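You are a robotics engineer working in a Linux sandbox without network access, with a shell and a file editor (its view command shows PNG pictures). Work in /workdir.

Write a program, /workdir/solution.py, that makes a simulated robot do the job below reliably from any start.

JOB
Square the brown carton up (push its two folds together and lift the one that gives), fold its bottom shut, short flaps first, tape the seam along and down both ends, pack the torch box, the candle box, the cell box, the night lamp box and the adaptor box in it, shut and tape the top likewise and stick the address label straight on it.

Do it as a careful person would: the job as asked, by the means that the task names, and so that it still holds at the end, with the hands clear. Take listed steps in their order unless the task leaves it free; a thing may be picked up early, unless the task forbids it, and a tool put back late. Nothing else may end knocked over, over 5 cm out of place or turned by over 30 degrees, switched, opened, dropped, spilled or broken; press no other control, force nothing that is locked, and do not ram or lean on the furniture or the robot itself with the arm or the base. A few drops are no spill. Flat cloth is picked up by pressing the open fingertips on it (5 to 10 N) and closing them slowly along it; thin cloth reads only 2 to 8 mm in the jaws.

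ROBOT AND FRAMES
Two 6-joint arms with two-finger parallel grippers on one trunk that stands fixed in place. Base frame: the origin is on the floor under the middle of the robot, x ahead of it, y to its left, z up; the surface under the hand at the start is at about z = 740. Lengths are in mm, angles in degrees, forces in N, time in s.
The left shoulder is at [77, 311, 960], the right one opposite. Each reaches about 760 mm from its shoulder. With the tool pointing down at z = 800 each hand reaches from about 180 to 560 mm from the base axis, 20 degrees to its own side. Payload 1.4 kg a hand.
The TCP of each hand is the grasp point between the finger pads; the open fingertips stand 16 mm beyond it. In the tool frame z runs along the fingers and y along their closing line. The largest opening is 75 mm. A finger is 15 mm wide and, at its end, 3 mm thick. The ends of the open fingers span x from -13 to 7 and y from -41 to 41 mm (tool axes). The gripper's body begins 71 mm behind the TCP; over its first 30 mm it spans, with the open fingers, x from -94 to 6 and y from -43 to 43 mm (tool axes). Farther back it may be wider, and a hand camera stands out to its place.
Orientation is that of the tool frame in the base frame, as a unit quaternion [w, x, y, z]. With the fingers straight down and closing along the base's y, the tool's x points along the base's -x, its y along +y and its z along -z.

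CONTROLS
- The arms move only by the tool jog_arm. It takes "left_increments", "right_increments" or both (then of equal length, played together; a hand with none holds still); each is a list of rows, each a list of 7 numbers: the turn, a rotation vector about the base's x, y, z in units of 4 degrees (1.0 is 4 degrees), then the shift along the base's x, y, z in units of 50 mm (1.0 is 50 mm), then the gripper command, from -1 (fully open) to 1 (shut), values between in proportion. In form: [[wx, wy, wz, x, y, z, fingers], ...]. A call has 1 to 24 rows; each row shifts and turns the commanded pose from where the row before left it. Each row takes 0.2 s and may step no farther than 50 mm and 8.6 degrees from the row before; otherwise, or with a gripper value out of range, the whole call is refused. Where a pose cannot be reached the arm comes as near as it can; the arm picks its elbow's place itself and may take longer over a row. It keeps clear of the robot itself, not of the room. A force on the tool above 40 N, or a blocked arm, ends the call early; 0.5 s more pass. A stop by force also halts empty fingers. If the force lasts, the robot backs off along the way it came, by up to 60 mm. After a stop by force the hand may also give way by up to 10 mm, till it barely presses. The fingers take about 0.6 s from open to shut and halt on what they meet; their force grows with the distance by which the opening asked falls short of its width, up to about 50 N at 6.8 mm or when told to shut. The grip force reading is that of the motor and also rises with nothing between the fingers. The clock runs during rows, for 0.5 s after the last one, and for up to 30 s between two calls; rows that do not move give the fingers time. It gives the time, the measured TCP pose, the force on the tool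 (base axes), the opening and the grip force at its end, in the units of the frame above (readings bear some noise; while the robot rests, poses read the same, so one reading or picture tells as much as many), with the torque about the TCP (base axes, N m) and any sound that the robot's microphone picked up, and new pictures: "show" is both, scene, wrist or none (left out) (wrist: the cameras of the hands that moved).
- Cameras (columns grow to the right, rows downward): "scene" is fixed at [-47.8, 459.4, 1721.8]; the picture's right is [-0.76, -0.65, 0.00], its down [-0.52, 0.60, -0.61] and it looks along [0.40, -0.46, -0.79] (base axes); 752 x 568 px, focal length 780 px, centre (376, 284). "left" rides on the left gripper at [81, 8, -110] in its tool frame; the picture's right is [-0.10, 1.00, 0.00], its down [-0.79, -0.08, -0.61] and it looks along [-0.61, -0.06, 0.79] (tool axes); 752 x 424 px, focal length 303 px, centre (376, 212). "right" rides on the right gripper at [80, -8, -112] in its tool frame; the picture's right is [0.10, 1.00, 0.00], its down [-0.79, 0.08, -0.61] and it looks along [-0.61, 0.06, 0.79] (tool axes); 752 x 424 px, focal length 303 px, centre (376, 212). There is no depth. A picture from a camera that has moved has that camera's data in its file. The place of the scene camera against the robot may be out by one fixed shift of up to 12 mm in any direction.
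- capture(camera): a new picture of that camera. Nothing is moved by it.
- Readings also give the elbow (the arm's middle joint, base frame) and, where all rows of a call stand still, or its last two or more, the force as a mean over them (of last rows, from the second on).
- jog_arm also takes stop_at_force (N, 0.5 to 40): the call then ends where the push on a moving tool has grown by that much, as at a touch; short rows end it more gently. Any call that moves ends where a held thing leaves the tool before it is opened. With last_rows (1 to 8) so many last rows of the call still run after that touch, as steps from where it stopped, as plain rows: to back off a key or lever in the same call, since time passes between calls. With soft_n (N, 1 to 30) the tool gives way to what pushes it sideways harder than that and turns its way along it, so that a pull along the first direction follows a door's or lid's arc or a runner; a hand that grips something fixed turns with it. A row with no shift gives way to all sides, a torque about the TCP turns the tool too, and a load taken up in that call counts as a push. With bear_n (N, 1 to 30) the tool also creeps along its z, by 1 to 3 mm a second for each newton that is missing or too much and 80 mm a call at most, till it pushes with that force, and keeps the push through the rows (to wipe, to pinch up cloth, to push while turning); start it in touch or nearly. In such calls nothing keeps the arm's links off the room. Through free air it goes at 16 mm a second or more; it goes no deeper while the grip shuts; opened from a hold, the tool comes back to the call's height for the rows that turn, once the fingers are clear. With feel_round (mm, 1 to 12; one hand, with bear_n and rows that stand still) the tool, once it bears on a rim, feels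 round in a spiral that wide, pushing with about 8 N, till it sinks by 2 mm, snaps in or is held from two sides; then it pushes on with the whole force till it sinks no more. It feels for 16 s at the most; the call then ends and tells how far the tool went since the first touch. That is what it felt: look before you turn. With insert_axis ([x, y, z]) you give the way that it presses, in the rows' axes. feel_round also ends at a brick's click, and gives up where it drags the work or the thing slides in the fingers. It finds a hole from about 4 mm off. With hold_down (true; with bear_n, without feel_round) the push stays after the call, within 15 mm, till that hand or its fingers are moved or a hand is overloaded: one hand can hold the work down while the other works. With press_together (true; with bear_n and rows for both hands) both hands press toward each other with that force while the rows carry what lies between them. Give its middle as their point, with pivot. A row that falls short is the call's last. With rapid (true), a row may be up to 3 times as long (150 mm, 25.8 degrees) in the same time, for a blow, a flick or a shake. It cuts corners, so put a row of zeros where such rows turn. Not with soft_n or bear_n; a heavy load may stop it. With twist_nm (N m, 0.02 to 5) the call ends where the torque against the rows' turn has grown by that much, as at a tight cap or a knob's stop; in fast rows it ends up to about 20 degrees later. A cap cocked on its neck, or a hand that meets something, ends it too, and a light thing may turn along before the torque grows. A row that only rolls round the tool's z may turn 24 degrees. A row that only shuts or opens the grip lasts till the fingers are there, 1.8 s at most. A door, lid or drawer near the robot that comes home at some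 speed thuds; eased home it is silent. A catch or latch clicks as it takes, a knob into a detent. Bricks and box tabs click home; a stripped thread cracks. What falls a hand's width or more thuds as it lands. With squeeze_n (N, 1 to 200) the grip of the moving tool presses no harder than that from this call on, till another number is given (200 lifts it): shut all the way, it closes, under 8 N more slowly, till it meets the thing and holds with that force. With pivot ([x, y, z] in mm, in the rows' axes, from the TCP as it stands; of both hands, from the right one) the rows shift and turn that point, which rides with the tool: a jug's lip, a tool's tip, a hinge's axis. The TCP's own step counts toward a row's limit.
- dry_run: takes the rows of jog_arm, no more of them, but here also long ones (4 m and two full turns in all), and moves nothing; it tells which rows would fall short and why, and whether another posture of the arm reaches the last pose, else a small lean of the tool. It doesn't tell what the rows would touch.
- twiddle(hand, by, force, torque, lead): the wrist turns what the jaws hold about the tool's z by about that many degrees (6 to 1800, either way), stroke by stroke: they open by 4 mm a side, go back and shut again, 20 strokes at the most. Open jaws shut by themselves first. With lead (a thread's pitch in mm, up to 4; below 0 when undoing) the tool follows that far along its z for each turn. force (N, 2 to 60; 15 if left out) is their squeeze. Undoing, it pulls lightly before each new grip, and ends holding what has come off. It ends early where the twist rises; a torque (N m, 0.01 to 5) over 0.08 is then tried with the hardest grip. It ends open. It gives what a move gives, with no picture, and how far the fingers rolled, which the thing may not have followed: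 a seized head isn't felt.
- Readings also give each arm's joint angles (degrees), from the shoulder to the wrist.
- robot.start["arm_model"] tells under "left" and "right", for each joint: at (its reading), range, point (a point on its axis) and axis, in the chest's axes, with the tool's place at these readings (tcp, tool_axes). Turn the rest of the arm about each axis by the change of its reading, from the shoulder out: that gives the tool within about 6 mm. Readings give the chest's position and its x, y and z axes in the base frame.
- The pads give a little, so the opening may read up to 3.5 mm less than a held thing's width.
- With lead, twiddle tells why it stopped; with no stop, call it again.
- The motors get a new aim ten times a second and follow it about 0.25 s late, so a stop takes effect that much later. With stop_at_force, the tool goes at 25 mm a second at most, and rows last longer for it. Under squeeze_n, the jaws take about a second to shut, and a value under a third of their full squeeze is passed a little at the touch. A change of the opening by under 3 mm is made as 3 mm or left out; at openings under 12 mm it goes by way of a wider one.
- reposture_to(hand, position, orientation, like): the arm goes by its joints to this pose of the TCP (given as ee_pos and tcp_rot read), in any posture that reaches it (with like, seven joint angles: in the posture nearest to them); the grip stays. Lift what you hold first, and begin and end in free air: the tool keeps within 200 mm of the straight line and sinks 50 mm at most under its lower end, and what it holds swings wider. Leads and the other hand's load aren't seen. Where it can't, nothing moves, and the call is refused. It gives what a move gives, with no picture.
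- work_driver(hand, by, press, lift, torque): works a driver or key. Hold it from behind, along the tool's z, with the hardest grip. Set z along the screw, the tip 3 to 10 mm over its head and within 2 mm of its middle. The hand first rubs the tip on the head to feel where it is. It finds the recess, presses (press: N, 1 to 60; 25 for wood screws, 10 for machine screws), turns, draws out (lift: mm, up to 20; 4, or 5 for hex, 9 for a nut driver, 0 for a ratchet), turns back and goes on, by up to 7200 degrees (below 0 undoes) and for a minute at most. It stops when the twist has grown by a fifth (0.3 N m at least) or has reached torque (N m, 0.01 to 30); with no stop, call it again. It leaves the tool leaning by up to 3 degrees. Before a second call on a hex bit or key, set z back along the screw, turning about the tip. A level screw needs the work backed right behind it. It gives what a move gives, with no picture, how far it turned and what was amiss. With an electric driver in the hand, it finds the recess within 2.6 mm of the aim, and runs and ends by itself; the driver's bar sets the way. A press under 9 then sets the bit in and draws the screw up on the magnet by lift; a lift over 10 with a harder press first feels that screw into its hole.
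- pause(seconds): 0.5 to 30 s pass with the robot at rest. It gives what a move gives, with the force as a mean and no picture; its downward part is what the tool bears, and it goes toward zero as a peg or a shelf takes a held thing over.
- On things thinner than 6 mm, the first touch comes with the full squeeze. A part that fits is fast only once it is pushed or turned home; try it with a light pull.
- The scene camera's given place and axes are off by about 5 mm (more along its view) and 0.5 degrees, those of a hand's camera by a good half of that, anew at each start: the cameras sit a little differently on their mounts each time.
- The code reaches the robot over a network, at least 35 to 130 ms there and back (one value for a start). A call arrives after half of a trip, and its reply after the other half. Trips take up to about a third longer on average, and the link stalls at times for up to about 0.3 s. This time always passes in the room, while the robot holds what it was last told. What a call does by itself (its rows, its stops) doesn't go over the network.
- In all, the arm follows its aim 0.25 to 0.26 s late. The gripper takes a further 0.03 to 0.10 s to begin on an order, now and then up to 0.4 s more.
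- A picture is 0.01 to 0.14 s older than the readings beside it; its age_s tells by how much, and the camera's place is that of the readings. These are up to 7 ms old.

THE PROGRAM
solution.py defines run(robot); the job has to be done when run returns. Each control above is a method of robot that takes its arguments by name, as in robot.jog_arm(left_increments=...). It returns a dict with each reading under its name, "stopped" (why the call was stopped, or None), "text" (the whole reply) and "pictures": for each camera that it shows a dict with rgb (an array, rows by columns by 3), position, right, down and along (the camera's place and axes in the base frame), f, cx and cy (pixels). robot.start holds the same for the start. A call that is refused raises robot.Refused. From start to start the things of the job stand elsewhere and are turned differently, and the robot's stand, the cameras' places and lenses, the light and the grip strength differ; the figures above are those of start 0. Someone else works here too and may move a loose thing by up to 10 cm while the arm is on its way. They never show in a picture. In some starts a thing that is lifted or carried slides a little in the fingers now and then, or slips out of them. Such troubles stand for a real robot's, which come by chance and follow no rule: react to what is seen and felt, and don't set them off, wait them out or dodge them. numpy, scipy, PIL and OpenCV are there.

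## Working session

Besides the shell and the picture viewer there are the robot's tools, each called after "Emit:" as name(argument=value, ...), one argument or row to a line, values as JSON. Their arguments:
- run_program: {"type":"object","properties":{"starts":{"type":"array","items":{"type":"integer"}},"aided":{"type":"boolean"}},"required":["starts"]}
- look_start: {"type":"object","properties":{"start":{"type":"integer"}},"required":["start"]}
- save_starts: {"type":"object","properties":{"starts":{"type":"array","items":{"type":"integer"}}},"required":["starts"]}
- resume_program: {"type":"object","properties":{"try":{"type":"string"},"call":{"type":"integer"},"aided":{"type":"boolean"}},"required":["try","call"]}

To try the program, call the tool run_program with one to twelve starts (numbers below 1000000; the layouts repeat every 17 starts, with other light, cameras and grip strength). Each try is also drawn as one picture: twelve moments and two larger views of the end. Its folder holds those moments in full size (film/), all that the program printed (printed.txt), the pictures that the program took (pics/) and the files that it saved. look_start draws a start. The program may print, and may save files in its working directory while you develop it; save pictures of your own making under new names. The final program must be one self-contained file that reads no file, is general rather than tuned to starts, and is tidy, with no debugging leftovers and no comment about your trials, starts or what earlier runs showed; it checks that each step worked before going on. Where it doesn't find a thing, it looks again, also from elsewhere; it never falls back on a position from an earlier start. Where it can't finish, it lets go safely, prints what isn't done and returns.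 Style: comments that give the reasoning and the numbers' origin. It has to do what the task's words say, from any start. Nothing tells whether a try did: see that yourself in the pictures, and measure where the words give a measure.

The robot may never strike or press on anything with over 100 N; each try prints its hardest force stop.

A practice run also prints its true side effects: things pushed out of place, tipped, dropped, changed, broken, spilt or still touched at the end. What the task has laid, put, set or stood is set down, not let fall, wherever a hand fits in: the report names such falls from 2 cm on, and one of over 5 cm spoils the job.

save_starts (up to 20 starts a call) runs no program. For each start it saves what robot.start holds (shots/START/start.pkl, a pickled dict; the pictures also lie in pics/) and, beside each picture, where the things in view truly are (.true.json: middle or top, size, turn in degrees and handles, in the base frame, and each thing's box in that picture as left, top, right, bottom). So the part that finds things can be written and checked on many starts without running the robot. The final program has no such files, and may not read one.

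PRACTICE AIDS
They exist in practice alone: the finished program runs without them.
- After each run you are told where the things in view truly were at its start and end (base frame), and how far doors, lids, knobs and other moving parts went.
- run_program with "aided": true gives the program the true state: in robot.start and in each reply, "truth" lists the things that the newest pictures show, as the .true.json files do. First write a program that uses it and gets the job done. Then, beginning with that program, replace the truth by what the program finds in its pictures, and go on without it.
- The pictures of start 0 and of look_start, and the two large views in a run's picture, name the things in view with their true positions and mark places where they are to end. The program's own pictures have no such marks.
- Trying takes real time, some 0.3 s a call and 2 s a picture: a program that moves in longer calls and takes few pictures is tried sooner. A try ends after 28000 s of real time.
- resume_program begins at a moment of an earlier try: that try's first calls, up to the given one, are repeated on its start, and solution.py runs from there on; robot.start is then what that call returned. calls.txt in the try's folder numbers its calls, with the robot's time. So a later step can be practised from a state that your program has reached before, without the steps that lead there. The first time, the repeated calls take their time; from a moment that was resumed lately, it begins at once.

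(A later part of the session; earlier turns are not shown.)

View /tmp/m.png

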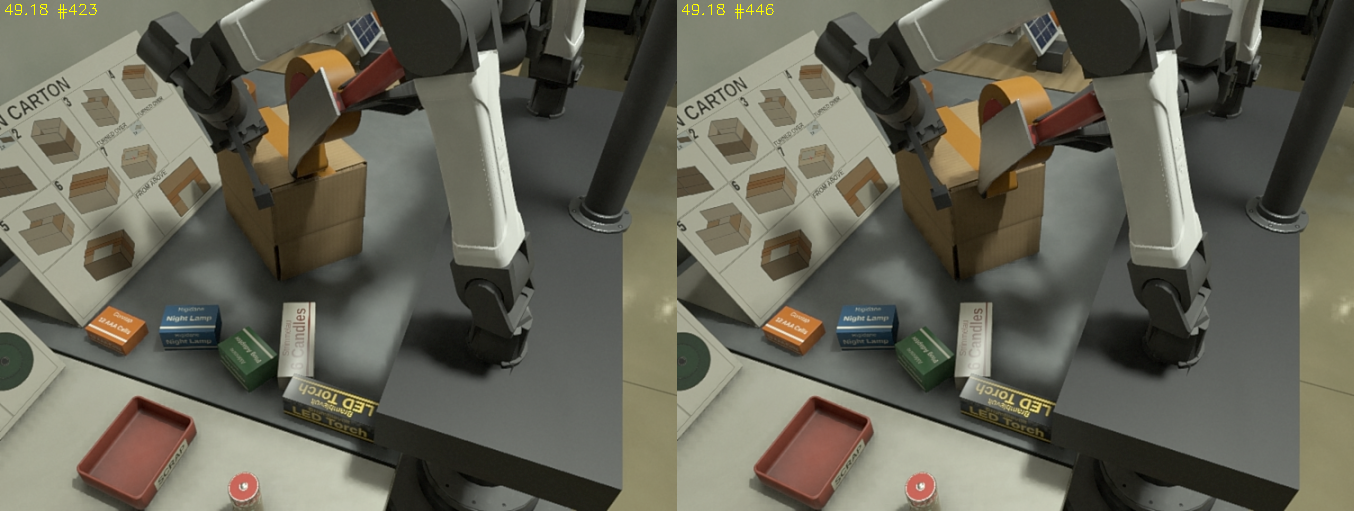

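```bash
cd /workdir; wc src/*; cat src/a_*.py src/c_*.py
```

```text
   130    459   3764 src/a_geometry.py
   126    910   6280 src/b_arm.py
   173    894   7975 src/c_motion.py
   191   1264   9023 src/d_things.py
   188   1141   9421 src/e_plan.py
   289   2080  16329 src/f_vision.py
   219   1472  12379 src/g_watch.py
   555   3876  29680 src/h_carton.py
   249   1574  12825 src/i_tape.py
   164   1078   8514 src/j_pack.py
    60    392   3066 src/k_label.py
    52    232   2246 src/z_run.py
  2396  15372 121502 total
import copy
from functools import partial

import cv2
import numpy as np
from scipy import ndimage, optimize
from scipy.spatial.transform import Rotation

# ---------------------------------------------------------------------------------------------
# Geometry. A pose is a 4 x 4 matrix; lengths are in mm and angles in degrees. All functions
# take stacks of their arguments too, so that many candidate moves are judged in one go.
# ---------------------------------------------------------------------------------------------


def vec(*parts):
    return np.stack(np.broadcast_arrays(*parts), -1).astype(float)


def norm(v):
    return np.linalg.norm(v, axis=-1)


def unit(v):
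    v = np.asarray(v, float)
    return v / np.maximum(norm(v), 1e-9)[..., None]


def sin(angle):
    return np.sin(np.radians(angle))


def cos(angle):
    return np.cos(np.radians(angle))


def atan2(y, x):
    return np.degrees(np.arctan2(y, x))


def wrap(angle, period=360):
    return (angle + period / 2) % period - period / 2


def shift(*offset):
    offset = vec(*offset) if len(offset) == 3 else np.asarray(offset[0], float)
    pose = np.tile(np.eye(4), offset.shape[:-1] + (1, 1))
    pose[..., :3, 3] = offset
    return pose


def _turn(angle, i, j):
    pose = np.tile(np.eye(4), np.shape(angle) + (1, 1))
    pose[..., i, i] = pose[..., j, j] = cos(angle)
    pose[..., j, i] = sin(angle)
    pose[..., i, j] = -pose[..., j, i]
    return pose


def rx(angle):
    return _turn(angle, 1, 2)


def ry(angle):
    return _turn(angle, 2, 0)


def rz(angle):
    return _turn(angle, 0, 1)


def twist(motion):
    """The pose made of a shift (three numbers) and a rotation vector (three more)."""
    pose = shift(motion[:3])
    pose[:3, :3] = cv2.Rodrigues(np.radians(np.asarray(motion[3:6], float)))[0]
    return pose


def rotation_vector(pose):
    return Rotation.from_matrix(pose[..., :3, :3]).as_rotvec(degrees=True)


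def inverse(pose):
    return np.linalg.inv(pose)


def origin(pose):
    return pose[..., :3, 3]


def heading(pose):
    return atan2(pose[..., 1, 0], pose[..., 0, 0])


def levelled(pose, level=None):
    """The upright pose with this pose's heading and place, or at another level."""
    x, y, z = origin(pose)
    return shift(x, y, z if level is None else level) @ rz(heading(pose))


def rotate(pose, v):
    return (pose[..., :3, :3] @ np.asarray(v, float)[..., None])[..., 0]


def place(pose, point):
    return rotate(pose, point) + origin(pose)


def place_all(pose, points):
    """Each of the points (n x 3) under each of the poses."""
    return points @ np.swapaxes(pose[..., :3, :3], -1, -2) + origin(pose)[..., None, :]


def search(merit, low, high, samples=400, rounds=7, rng=np.random.default_rng(0)):
    """The row of numbers between low and high with the greatest merit, and that merit.

    Rows are drawn at random, anew each time; then the best are crossed, and varied less and less."""
    low, high = np.array(low, float), np.array(high, float)
    rows = rng.uniform(low, high, (samples, len(low)))
    merits = np.concatenate([merit(part) for part in np.array_split(rows, 1 + samples // 300)])
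    shape = (80, len(low))
    for done in np.linspace(0, 1, rounds):
        best = np.argsort(-merits)[:int(18 - 15 * done ** 0.5)]
        crossed = np.arange(len(low)) < rng.integers(1, 3 * len(low), (shape[0], 1))
        new = np.where(crossed, rows[rng.choice(best, shape[0])], rows[rng.choice(best, shape[0])])
        varied = rng.random(shape) < 3.5 / len(low)
        new = np.clip(new + varied * rng.normal(size=shape) * (high - low) * 0.2 * 0.1 ** done, low, high)
        rows, merits = np.vstack([rows[best], new]), np.r_[merits[best], merit(new)]
    return rows[np.argmax(merits)], merits.max()


# ---------------------------------------------------------------------------------------------
# Moving. The joints are soft, so the command leads them: by their give under the force that is
# wanted, by their friction, and by whatever lag the last reading still showed.
# ---------------------------------------------------------------------------------------------

FRICTION = vec(0.15, 0.5, 0.35, 0.25, 0.25, 0.25)   # degrees by which a moving joint trails
ROW_TIME, ROW_SHIFT, ROW_TURN, ROWS = 0.2, 48.0, 8.3, 24
NO_PUSH = (vec(0, 0, 0), vec(0, 0, 0))


class Trouble(Exception):
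    """A step has not worked."""


class Arm(Linkage):
    """What is known about one arm. Readings and commands are those of the `ideal` linkage."""

    least_bend = 12.0       # toward a pose that is out of reach, the elbow keeps off its stop

    def __init__(self, hand):
        super().__init__(hand)
        self.ideal = Linkage(hand)
        self.offset = np.zeros(6)       # true joint angles less their readings
        self.reading = self.command = None
        self.opening = self.width = FULL_OPENING
        self.force = np.zeros(3)
        self.lag = np.zeros(6)
        self.sense = np.zeros(6)        # the way in which each joint last moved
        self.push = NO_PUSH             # (force in base axes, point in the tool frame)
        self.weight = NO_PUSH           # likewise, to bear what is carried
        self.holds = self.held = None   # the name of what is carried, and that thing

    @property
    def q(self):
        return self.ideal.joints(self.reading)[0] + self.offset

    @property
    def pose(self):
        return self.tool_pose(self.q)

    @property
    def load(self):
        return None if self.held is None else fill(self.held.blocks(), 45)

    def spare(self, q):
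        return np.minimum(super().spare(q), super().spare(q - self.offset))

    def lead(self, q, push):
        return sum(self.give(q, *load) for load in (push, self.weight) if load is not NO_PUSH) - self.offset

    def commands(self, path, push):
        """The joint commands that take the arm through the joint angles of `path`."""
        out, before = [self.ideal.joints(self.command)[0]], self.q
        for q in path:
            self.sense = np.where(np.abs(q - before) > 0.15, np.sign(q - before), self.sense)
            out.append(np.clip(q + self.lead(q, push) + self.lag + FRICTION * self.sense,
                               JOINT_LOW + [0, 0, 2, 0, 0, 0], JOINT_HIGH))
            before = q
        self.push = push
        return np.array(out)

    def lag_now(self):
        return (self.ideal.joints(self.command)[0] - self.q - self.lead(self.q, self.push)
                - FRICTION * self.sense)


class Motion:
    """Both arms, moved along paths of joint angles."""

    def __init__(self, robot):
        self.robot, self.heard = robot, ""
        self.arm = {hand: Arm(hand) for hand in HANDS}
        self.read(robot.start)
        for hand, arm in self.arm.items():
            arm.opening = arm.width
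            self.anchor(hand)

    def read(self, reply):
        self.reply = reply
        self.heard += "".join(line for line in reply["text"].splitlines() if "heard" in line)
        for hand, arm in self.arm.items():
            arm.reading = shift(reply[hand + "_ee_pos"])
            arm.reading[:3, :3] = Rotation.from_quat(np.roll(reply[hand + "_tcp_rot"], -1)).as_matrix()
            arm.width, arm.force = reply[hand + "_width"], vec(*reply[hand + "_contact_force"])

    def send(self, poses, **options):
        """Command these poses, one a row. False if the robot would not go all the way."""
        rows = {}
        for hand, way in poses.items():
            arm, way = self.arm[hand], np.concatenate([[self.arm[hand].command], way])
            turns = rotation_vector(way[1:] @ inverse(way[:-1])) / 4
            fingers = np.full((len(turns), 1), np.clip(1 - 2 * arm.opening / FULL_OPENING, -1, 1))
            rows[hand] = np.hstack([turns, np.diff(origin(way), axis=0) / 50, fingers]).tolist()
            arm.command = way[-1]
        for first in range(0, len(turns), ROWS):
            part = {hand + "_increments": r[first:first + ROWS] for hand, r in rows.items()}
            self.read(self.robot.jog_arm(**part, **options))
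            stopped = self.reply["stopped"]
            if stopped or "out of reach" in self.reply["text"]:
                for hand in poses:
                    self.anchor(hand)
                if stopped:
                    raise Trouble(str(stopped))
                return False
        return True

    def anchor(self, hand):
        """After a call has ended early the command is unknown; this sets it to the reading."""
        arm, reply = self.arm[hand], self.reply
        arm.command, arm.lag, arm.push = arm.reading, np.zeros(6), NO_PUSH
        try:
            self.read(self.robot.reposture_to(
                hand=hand, position=list(reply[hand + "_ee_pos"]),
                orientation=list(reply[hand + "_tcp_rot"]), like=list(reply[hand + "_joint angles"])))
        except self.robot.Refused:
            arm.command = arm.ideal.tool_pose(arm.q - arm.offset + arm.give(arm.q, -arm.force, (0, 0, 0)))

    def follow(self, paths, pushes=None, speed=80.0, learn=0.0):
        """Take the arms through equally long paths of joint angles, ending with the given pushes.

        `learn` is the share of the remaining error that later commands make up for."""
        knots = {h: self.arm[h].commands(path, (pushes or {}).get(h, NO_PUSH))
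                 for h, path in paths.items()}
        count = len(next(iter(knots.values())))

        def poses_at(times):
            return {h: self.arm[h].ideal.tool_pose(vec(*[np.interp(times, range(count), j) for j in k.T]))
                    for h, k in knots.items()}

        fine = np.linspace(0, count - 1, 24 * count)
        step = min(ROW_SHIFT, speed * ROW_TIME)
        turn = min(ROW_TURN, step / 3)      # a degree swings the wrist by about 3 mm
        lengths = np.max([np.maximum(norm(np.diff(origin(p), axis=0)) / step,
                                     norm(rotation_vector(p[1:] @ inverse(p[:-1]))) / turn)
                          for p in poses_at(fine).values()], 0)
        along = np.r_[0, np.cumsum(lengths + 1e-9)]
        # Fast moves begin and end with shorter rows, so that the soft wrist does not swing.
        ramp = [0.3, 0.65] if speed > 100 and along[-1] > 1 else []
        sizes = np.cumsum(ramp + [1] * int(np.ceil(along[-1] - 2 * sum(ramp))) + ramp[::-1])
        done = self.send(poses_at(np.interp(sizes / sizes[-1] * along[-1], along, fine)))
        for hand in paths if done else ():
            arm = self.arm[hand]
            arm.lag = arm.lag + learn * (arm.lag_now() - arm.lag)
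        return done

    def move(self, poses, pushes=None, speed=80.0, learn=0.0):
        """The same for one tool pose, or a list of them, for each hand."""
        paths = {h: self.arm[h].joints(np.reshape(p, (-1, 4, 4)))[0] for h, p in poses.items()}
        return self.follow(paths, pushes, speed, learn)

    def settle(self, poses, within=1.5, speed=80.0):
        """Go to poses in free air and correct until the fingertips are there."""
        for _ in range(4):
            self.move(poses, speed=speed, learn=0.9)
            if all(norm(origin(self.arm[h].pose) - origin(p)) < within for h, p in poses.items()):
                break

    def relax(self, *hands):
        """Forget the lag that was learnt under a load."""
        for hand in hands:
            self.arm[hand].lag = np.zeros(6)

    def fingers(self, hand, opening, squeeze=200, rows=3):
        """Open or shut one hand at rest; gives the width that it then reads."""
        arm = self.arm[hand]
        arm.opening = opening
        self.send({hand: [arm.command] * rows}, squeeze_n=squeeze)
        return arm.width

    def wait(self, seconds):
        self.read(self.robot.pause(seconds=seconds))
```

```bash
cd /workdir; cat src/d_*.py src/e_*.py
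```

```text
# ---------------------------------------------------------------------------------------------
# The things of the job, each made of blocks. Their sizes are those of the real things.
# ---------------------------------------------------------------------------------------------

TABLE, TABLE_SIZE = 740.0, vec(700, 930, 1)
LENGTH, WIDTH, DEPTH, FLAP, CARD = 220.0, 150.0, 102.0, 75.0, 3.5   # from crease to crease
FAR, LEFT, NEAR, RIGHT = range(4)       # the carton's sides, counted round its z from its +x
UPPER, LOWER = range(2)
BOXES = {"torch box": (125, 38, 38), "candle box": (130, 46, 30), "cell box": (68, 48, 24),
         "night lamp box": (75, 50, 40), "adaptor box": (66, 50, 40)}
BOX_COLOURS = dict(zip(BOXES, ("black", "white", "orange", "blue", "green")))
LABEL, LABEL_LEVEL = vec(114, 76, 0.3), TABLE + 75
BOARD_LEAN, BOARD_LEVEL = 30.0, TABLE + 133

# The tape gun lies on its side. Its origin is the middle of the handle; x runs toward the roller.
GUN_LEVEL = TABLE + 29
HANDLE = vec(128, 19.5, 31)
ROLL, ROLL_RADIUS, HUB_RADIUS = vec(129.3, 26.3, 0), 54.0, 37.0
ROLLER, ROLLER_RADIUS = vec(234.2, -33.2, 0), 12.0
GUN_WEIGHT, GUN_BALANCE = 4.0, vec(135, 15, 0)


def block(middle, size):
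    return shift(middle), vec(*size) / 2


# The robot's own deck, mast and arm mounts, which it refuses to touch.
BODY = [block((0, 0, 832), (330, 900, 66)), block((0, 0, 1300), (80, 80, 900)),
        block((60, 300, 930), (100, 100, 120)), block((60, -300, 930), (100, 100, 120))]


class Thing:
    """A rigid thing, made of the blocks `parts`. In a picture it is found by its `marks` and
    measured by the outline of its `skin`, both lists of (colour, block), and by its `rims`, which
    are circles (middle, radius)."""

    hand = None

    def __init__(self, pose, parts, skin=(), marks=(), rims=()):
        self.pose, self.parts, self.skin, self.marks, self.rims = pose, parts, skin, marks, rims

    def blocks(self):
        return [(self.pose @ pose, half) for pose, half in self.parts]

    def looks(self):
        return [(colour, (self.pose @ pose, half)) for colour, (pose, half) in self.skin]

    def but(self, **changes):
        other = copy.deepcopy(self)
        vars(other).update(changes)
        return other

    def away_from(self, other):
        """How far it lies from another copy of itself, at the corner that differs most."""
        return norm(corners(self.blocks()) - corners(other.blocks())).max()

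    def varied(self, by):
        """A copy, shifted (three numbers) and turned (three more) about its origin, or in the axes
        of the hand that holds it."""
        axes = shift(origin(self.pose)) if self.hand is None else self.hand
        return self.but(pose=axes @ twist(by) @ inverse(axes) @ self.pose)


class Box(Thing):
    """One of the boxes to pack. Its `size` is taken along the axes of its pose."""

    def __init__(self, name, pose, size=None):
        self.name, self.size, colour = name, vec(*BOXES[name]) if size is None else size, BOX_COLOURS[name]
        body, lid = block((0, 0, 0), self.size), block(self.size * (0, 0, 0.5), self.size * (1, 1, 0.01))
        # The white box's sides are as grey as the table, and the black one is known by its print.
        shown = lid if colour == "white" else body
        super().__init__(pose, [body], [(colour, shown)], [("yellow" if colour == "black" else colour, shown)])

    def reframed(self, turn):
        """The same box, described in axes that are turned by right angles."""
        return Box(self.name, self.pose @ turn, np.abs(rotate(inverse(turn), self.size)))

    def tumbled(self):
        """The ways in which it could lie on the table here, one for each face."""
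        sizes = [self.size[list(order)] for order in ((0, 1, 2), (0, 2, 1), (2, 1, 0))]
        return [Box(self.name, levelled(self.pose, TABLE + size[2] / 2), size) for size in sizes]


def gun_at(pose):
    handle, hub = block((4, 0, 0), HANDLE), block(ROLL + (0, 0, 24), (52, 52, 2))
    roll = [(shift(ROLL) @ rz(angle), vec(47, 27, 28)) for angle in (0, 60, 120)]
    rims = [(middle + (0, 0, 25), radius)
            for middle, radius in ((ROLL, ROLL_RADIUS), (ROLL, HUB_RADIUS), (ROLLER, ROLLER_RADIUS))]
    return Thing(pose, [handle, block(ROLLER + (-18, 10, 0), (60, 44, 56))] + roll,
                 [("red", handle)], [("red", handle), ("red", hub)], rims)


def feeder_at(pose):
    """The label feeder. Its origin is the middle of the label, which sticks out toward -x."""
    label, body = block((0, 0, 0), LABEL), block((32, 0, -38), (109, 113, 74))
    return Thing(pose, [label, body], [("white", label), ("black", body)])


def board_at(pose):
    """The leaflet that leans at the back of the table."""
    sheet = ry(BOARD_LEAN), vec(2, 420, 297) / 2
    return Thing(pose, [sheet], [("white", sheet)])


def table_at(pose):
    """The table's top. Its parts are the spaces to keep out of: the strip at its back where spares
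    are kept, the wall behind it, and what stands on the benches to its left and right."""
    border = [b for s in (-1, 1) for b in (block((335 * s, 0, 0), (30, 930, 1)), block((0, 450 * s, 0), (700, 30, 1)))]
    return Thing(pose, [block((260, 0, 30), (180, 930, 60)), block((400, 0, 300), (100, 2000, 600)),
                        block((0, 700, 35), (700, 400, 70)), block((0, 840, 100), (700, 400, 200)),
                        block((230, 700, 130), (240, 440, 260)), block((50, -740, 125), (600, 400, 250))],
                 [("grey", block((0, 0, 0), TABLE_SIZE))], [("grey", strip) for strip in border])


class Carton(Thing):
    """A tube of four walls with a flap at both ends of each.

    The origin is the tube's middle, z its axis and x the way of the seams. `corner` is the angle
    between the walls; `flaps[level, side]` is 0 in line with the wall and 90 when shut."""

    def __init__(self, pose, corner=90.0):
        super().__init__(pose, [])
        self.corner, self.flaps = corner, np.zeros((2, 4))

    def wall(self, side):
        """The frame on the middle of a wall's inner face, with x pointing outward."""
        half_turn = self.pose @ rz(180 * (side // 2))
        if side in (FAR, NEAR):
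            return half_turn @ shift(LENGTH / 2, 0, 0) @ rz(self.corner - 90)
        return half_turn @ shift(vec(cos(self.corner), sin(self.corner), 0) * WIDTH / 2) @ rz(90)

    def flap(self, side, level=UPPER, angle=None):
        """The frame on a flap's crease, with z running up the flap."""
        angle = self.flaps[level, side] if angle is None else angle
        crease = DEPTH / 2 - (4 if side in (FAR, NEAR) else 0)    # short flaps lie under long ones
        return self.wall(side) @ rx(180 * level) @ shift(0, 0, crease) @ ry(-angle)

    def panel(self, side, level=None):
        """The block of a wall or, given a level, of a flap."""
        span = WIDTH if side in (FAR, NEAR) else LENGTH
        if level is None:
            return self.wall(side) @ shift(CARD / 2, 0, 0), vec(CARD, span, DEPTH) / 2
        span -= 2 * CARD if side in (FAR, NEAR) else 0
        return self.flap(side, level) @ shift(CARD / 2, 0, FLAP / 2), vec(CARD, span, FLAP) / 2

    def blocks(self, without=()):
        return [self.panel(side, level) for side in range(4) for level in (None, UPPER, LOWER)
                if (side, level) not in without]

    def looks(self):
        return [("brown", panel) for panel in self.blocks()]

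    def varied(self, by):
        """The seventh number changes the corner, and eight more change the flaps."""
        other = super().varied(by)
        other.corner, other.flaps = self.corner + by[6], self.flaps + np.reshape(by[7:], (2, 4))
        # The wall that it may be lying on stays where it is.
        other.pose = other.but(corner=self.corner).wall(RIGHT) @ inverse(other.wall(RIGHT)) @ other.pose
        return other

    def bed(self):
        """When it lies on a long wall: the frame on the table under that wall's middle, with the
        upper flaps toward -x and the far wall toward -y."""
        return self.wall(RIGHT) @ shift(CARD, 0, 0) @ ry(-90) @ rz(180)

    def lying(self, bed, corner):
        other = self.but(pose=np.eye(4), corner=corner)
        return other.but(pose=bed @ inverse(other.bed()))

    def folded(self, sides, angle):
        other = self.but()
        other.flaps[UPPER, list(sides)] = angle
        return other


def fill(blocks, spacing):
    """Balls spread through the blocks, about `spacing` apart."""
    balls = []
    for pose, half in blocks:
        radius = np.clip(half.min(), 5, spacing / 2)
        inner = np.maximum(half - 0.7 * radius, 0) * (half > radius)
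        grid = np.meshgrid(*[np.linspace(-i, i, int(np.ceil(2 * i / spacing)) + 1) for i in inner])
        balls.append(move_balls(pose, vec(*grid, radius).reshape(-1, 4)))
    return np.vstack(balls)


def corners(blocks):
    signs = vec(*np.meshgrid(*[(-1, 1)] * 3)).reshape(-1, 3)
    return np.concatenate([place_all(pose, signs * half) for pose, half in blocks], -2)


# ---------------------------------------------------------------------------------------------
# Planning. A step fixes where the fingertips go; how the hand leans and rolls there is searched
# for. Every near miss adds to a risk, which reaches 1 where something would touch.
# ---------------------------------------------------------------------------------------------

MOST_RISK = 4.0
DOWNWARD = vec(0, 0, -1)
FINGER_COUNT = 2 * len(FINGER)
HAND_COUNT = FINGER_COUNT + len(PALM)
UPPER_ARM = slice(HAND_COUNT, HAND_COUNT + len(ARM[0][1]))
ARM_COUNT = HAND_COUNT + sum(len(balls) for _, balls in ARM)


def nearness(gap, scale):
    return np.exp(np.minimum(-np.asarray(gap, float) / scale, 200))


def sparse(balls):
    """Fewer balls for the fingers, enough to keep two arms apart."""
    return np.concatenate([balls[..., :FINGER_COUNT:3, :], balls[..., FINGER_COUNT:, :]], -2)


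def near(blocks, balls):
    """Those of the blocks that any of the balls may come close to."""
    low, high = (f(balls[..., :3].reshape(-1, 3), 0) for f in (np.min, np.max))
    return [(pose, half) for pose, half in blocks
            if pose.ndim > 2 or norm(origin(pose) - np.clip(origin(pose), low, high)) < norm(half) + 70]


def least(risk, low, high, samples=300, rounds=7):
    """The least risk that is found between the bounds, and its row of numbers."""
    row, merit = search(lambda rows: -np.log(risk(rows) + 1e-6), low, high, samples, rounds)
    return np.exp(-merit), row


def choose(risk, low, high, what, samples=300, rounds=7):
    """The least risky row of numbers between the bounds. A poor one is searched for again."""
    found = []
    for effort in (1, 2, 3):
        found.append(least(risk, low, high, samples * effort, rounds * effort))
        value, row = min(found, key=lambda pair: pair[0])
        if value < 0.5 * effort:
            break
    if value > 0.4 or what not in ("move the arm", "look"): log("  plan", what, row, "risk %.2f" % value)  # DEBUG
    if value > 0.4: explain(risk, row)  # DEBUG
    if value > MOST_RISK:
        raise Trouble("no room to " + what)
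    return row


def touching(attitude, point, way, opening=0):
    """The pose of this attitude in which the fingertips, coming along `way`, touch the point;
    and where they do, in the tool frame."""
    attitude = shift(-origin(attitude)) @ attitude
    balls = hand_balls(opening)[[0, 2, 5, len(FINGER), len(FINGER) + 2, len(FINGER) + 5]]
    ahead = rotate(inverse(attitude), way)
    share = np.exp(ahead @ balls[:, :3].T + balls[:, 3])
    mean = share / share.sum(-1, keepdims=True) @ balls
    spot = mean[..., :3] + mean[..., 3:] * ahead
    return shift(point) @ attitude @ shift(-spot), spot


def raised(height):
    return shift(0, 0, height)


def between(start, end, share):
    """The pose that lies this share of the way from one pose to another."""
    turn = twist(np.r_[0, 0, 0, share * rotation_vector(end @ inverse(start))])
    return shift(origin(start) + share * (origin(end) - origin(start))) @ turn @ shift(-origin(start)) @ start


class Planner(Motion):
    """Motion that keeps clear of the things on the table."""

    def __init__(self, robot):
        super().__init__(robot)
        self.things = {}
        self.picked_from = self.gun_home = None

    def blocks(self, *without):
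        return [b for name, thing in self.things.items() if name not in without for b in thing.blocks()]

    def carried(self):
        return [(arm.pose @ pose, half) for arm in self.arm.values() if arm.held for pose, half in arm.held.blocks()]

    def balls(self, hand):
        arm = self.arm[hand]
        return arm.balls(arm.q, arm.width, arm.load)

    def arm_risk(self, balls, blocks, touched=()):
        """The risk for one arm among blocks. Only the fingers may meet those that are `touched`."""
        gap, body = gaps(balls, near(blocks, balls)), gaps(balls[..., FINGER_COUNT:, :], BODY)
        body[..., UPPER_ARM.start - FINGER_COUNT:UPPER_ARM.stop - FINGER_COUNT] = 100
        gap[..., FINGER_COUNT:] = np.minimum(gap[..., FINGER_COUNT:], body)
        rest = balls[..., FINGER_COUNT:ARM_COUNT, :]
        rest = np.minimum(gaps(rest, touched), rest[..., 2] - rest[..., 3] - TABLE)
        gap[..., FINGER_COUNT:ARM_COUNT] = np.minimum(gap[..., FINGER_COUNT:ARM_COUNT], rest)
        # The scales grow with the error in where each part truly is.
        parts = np.split(gap, [FINGER_COUNT, HAND_COUNT, ARM_COUNT], -1)
        return sum(nearness(p.min(-1), scale) for p, scale in zip(parts, (2, 4, 7, 5)) if p.size)

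    def refusal(self, joints, opening, pushes={}, alone=False):
        """The risk that the robot won't go there. It judges the commands, not the true poses."""
        total, balls = 0, []
        for hand, arm in self.arm.items():
            if hand in joints:
                q = joints[hand] + arm.lead(joints[hand], pushes.get(hand, NO_PUSH))
                balls.append(sparse(np.delete(arm.ideal.balls(q, opening[hand]), UPPER_ARM, -2)))
                total = total + nearness(gaps(balls[-1], BODY).min(-1) - 8, 3) + nearness(arm.ideal.spare(q), 2)
            elif not alone:
                balls.append(sparse(arm.ideal.balls(arm.ideal.joints(arm.command)[0], arm.opening)))
        return total if alone else total + nearness(gap_between(*balls), 4)

    def risk(self, tools, opening, blocks, touched=(), load={}, alone=False, margin=0, pushes={}):
        """The risk with the hands at these poses. A hand that isn't named stays, unless `alone`."""
        opening = opening if isinstance(opening, dict) else dict.fromkeys(tools, opening)
        total, joints, balls = 0, {}, {}
        for hand, tool in tools.items():
            joints[hand], spare = self.arm[hand].joints(tool)
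            balls[hand] = self.arm[hand].balls(joints[hand], opening[hand], load.get(hand)) + (0, 0, 0, margin)
            total = total + nearness(spare - 3, 3) + self.arm_risk(balls[hand], blocks, touched)
        if not alone:
            pair = [sparse(balls[h] if h in balls else self.balls(h)) for h in HANDS]
            total = total + nearness(gap_between(*pair), 5)
        return total + self.refusal(joints, opening, pushes, alone)

    def way_to(self, hand, end):
        """Joint angles that lead to `end`: on a straight line, or bulging round what is between."""
        arm, blocks, other = self.arm[hand], self.blocks(), sparse(self.balls(OTHER[hand]))
        start, opening, load = arm.q, max(arm.width, arm.opening), arm.load
        ends = arm.balls(np.array([start, end]), opening, load)
        count = int(np.clip(norm(ends[1] - ends[0]).max() / 25, 9, 24))
        share = (1 - cos(np.linspace(0, 180, count + 1)))[:, None] / 2

        def way(bulge):
            hump = np.sqrt(sin(180 * share))
            return start + (end - start) * share + hump * (bulge[..., None, :6] + bulge[..., None, 6:] * (2 * share - 1))

        def room(balls):
            return np.minimum(gaps(balls, near(blocks, balls)), balls[..., 2] - balls[..., 3] - TABLE)

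        def risk(bulge):
            q = way(bulge)[..., 1:-1, :]
            balls = arm.balls(q, opening, load)
            # A fast arm strays by 2 cm. Near an end, where it is slow, it only has to gain room.
            wanted = np.min([np.minimum(room(at) - 6 + 0.2 * norm(balls - at), 24) for at in ends], 0)
            risks = (nearness((room(balls) - wanted).min(-1), 2.5) + self.arm_risk(balls, [])
                     + nearness(gap_between(sparse(balls), other) - min(apart - 10, 25), 4)
                     + self.refusal({hand: q}, {hand: opening}))
            return 0.5 * risks.max(-1) + 0.1 * ((bulge / most) ** 2).sum(-1)

        apart, most = gap_between(sparse(ends), other).min(), np.tile(vec(35, 45, 45, 60, 45, 60), 2)
        if risk(0 * most) < 0.15:
            return way(0 * most)[1:]
        # Cubes make the search try small bulges most.
        row = choose(lambda rows: risk(rows**3 * most), -np.ones(12), np.ones(12), "move the arm", 150, 5)
        return way(row**3 * most)[1:]

    def travel(self, hand, goal, speed=240.0, opening=None):
        """Go to a pose through free air."""
        arm = self.arm[hand]
        arm.opening = arm.opening if opening is None else opening
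        for _ in range(3):
            self.relax(hand)
            done = self.follow({hand: self.way_to(hand, arm.joints(goal)[0])}, speed=speed, learn=0.7)
            if done or norm(origin(arm.pose) - origin(goal)) < 20:
                return
        raise Trouble("the arm was stopped on its way")

    def take(self, hand, name, weight=NO_PUSH):
        """From now on the thing rides with the hand; `arm.held` has its pose in the tool frame."""
        arm, thing = self.arm[hand], self.things.pop(name)
        self.picked_from = thing.pose
        arm.holds, arm.held, arm.weight = name, thing.but(pose=inverse(arm.pose) @ thing.pose), weight

    def release(self, hand, opening=FULL_OPENING):
        arm = self.arm[hand]
        self.things[arm.holds] = arm.held.but(pose=levelled(arm.pose @ arm.held.pose, origin(self.picked_from)[2]))
        arm.holds, arm.held, arm.weight = None, None, NO_PUSH
        self.fingers(hand, opening)

    def press(self, hand, touch, force, speed=60.0):
        """Bear down with the fingertips; `touch` is what `touching` gives."""
        self.move({hand: touch[0]}, {hand: (vec(0, 0, -force), touch[1])}, speed)
```

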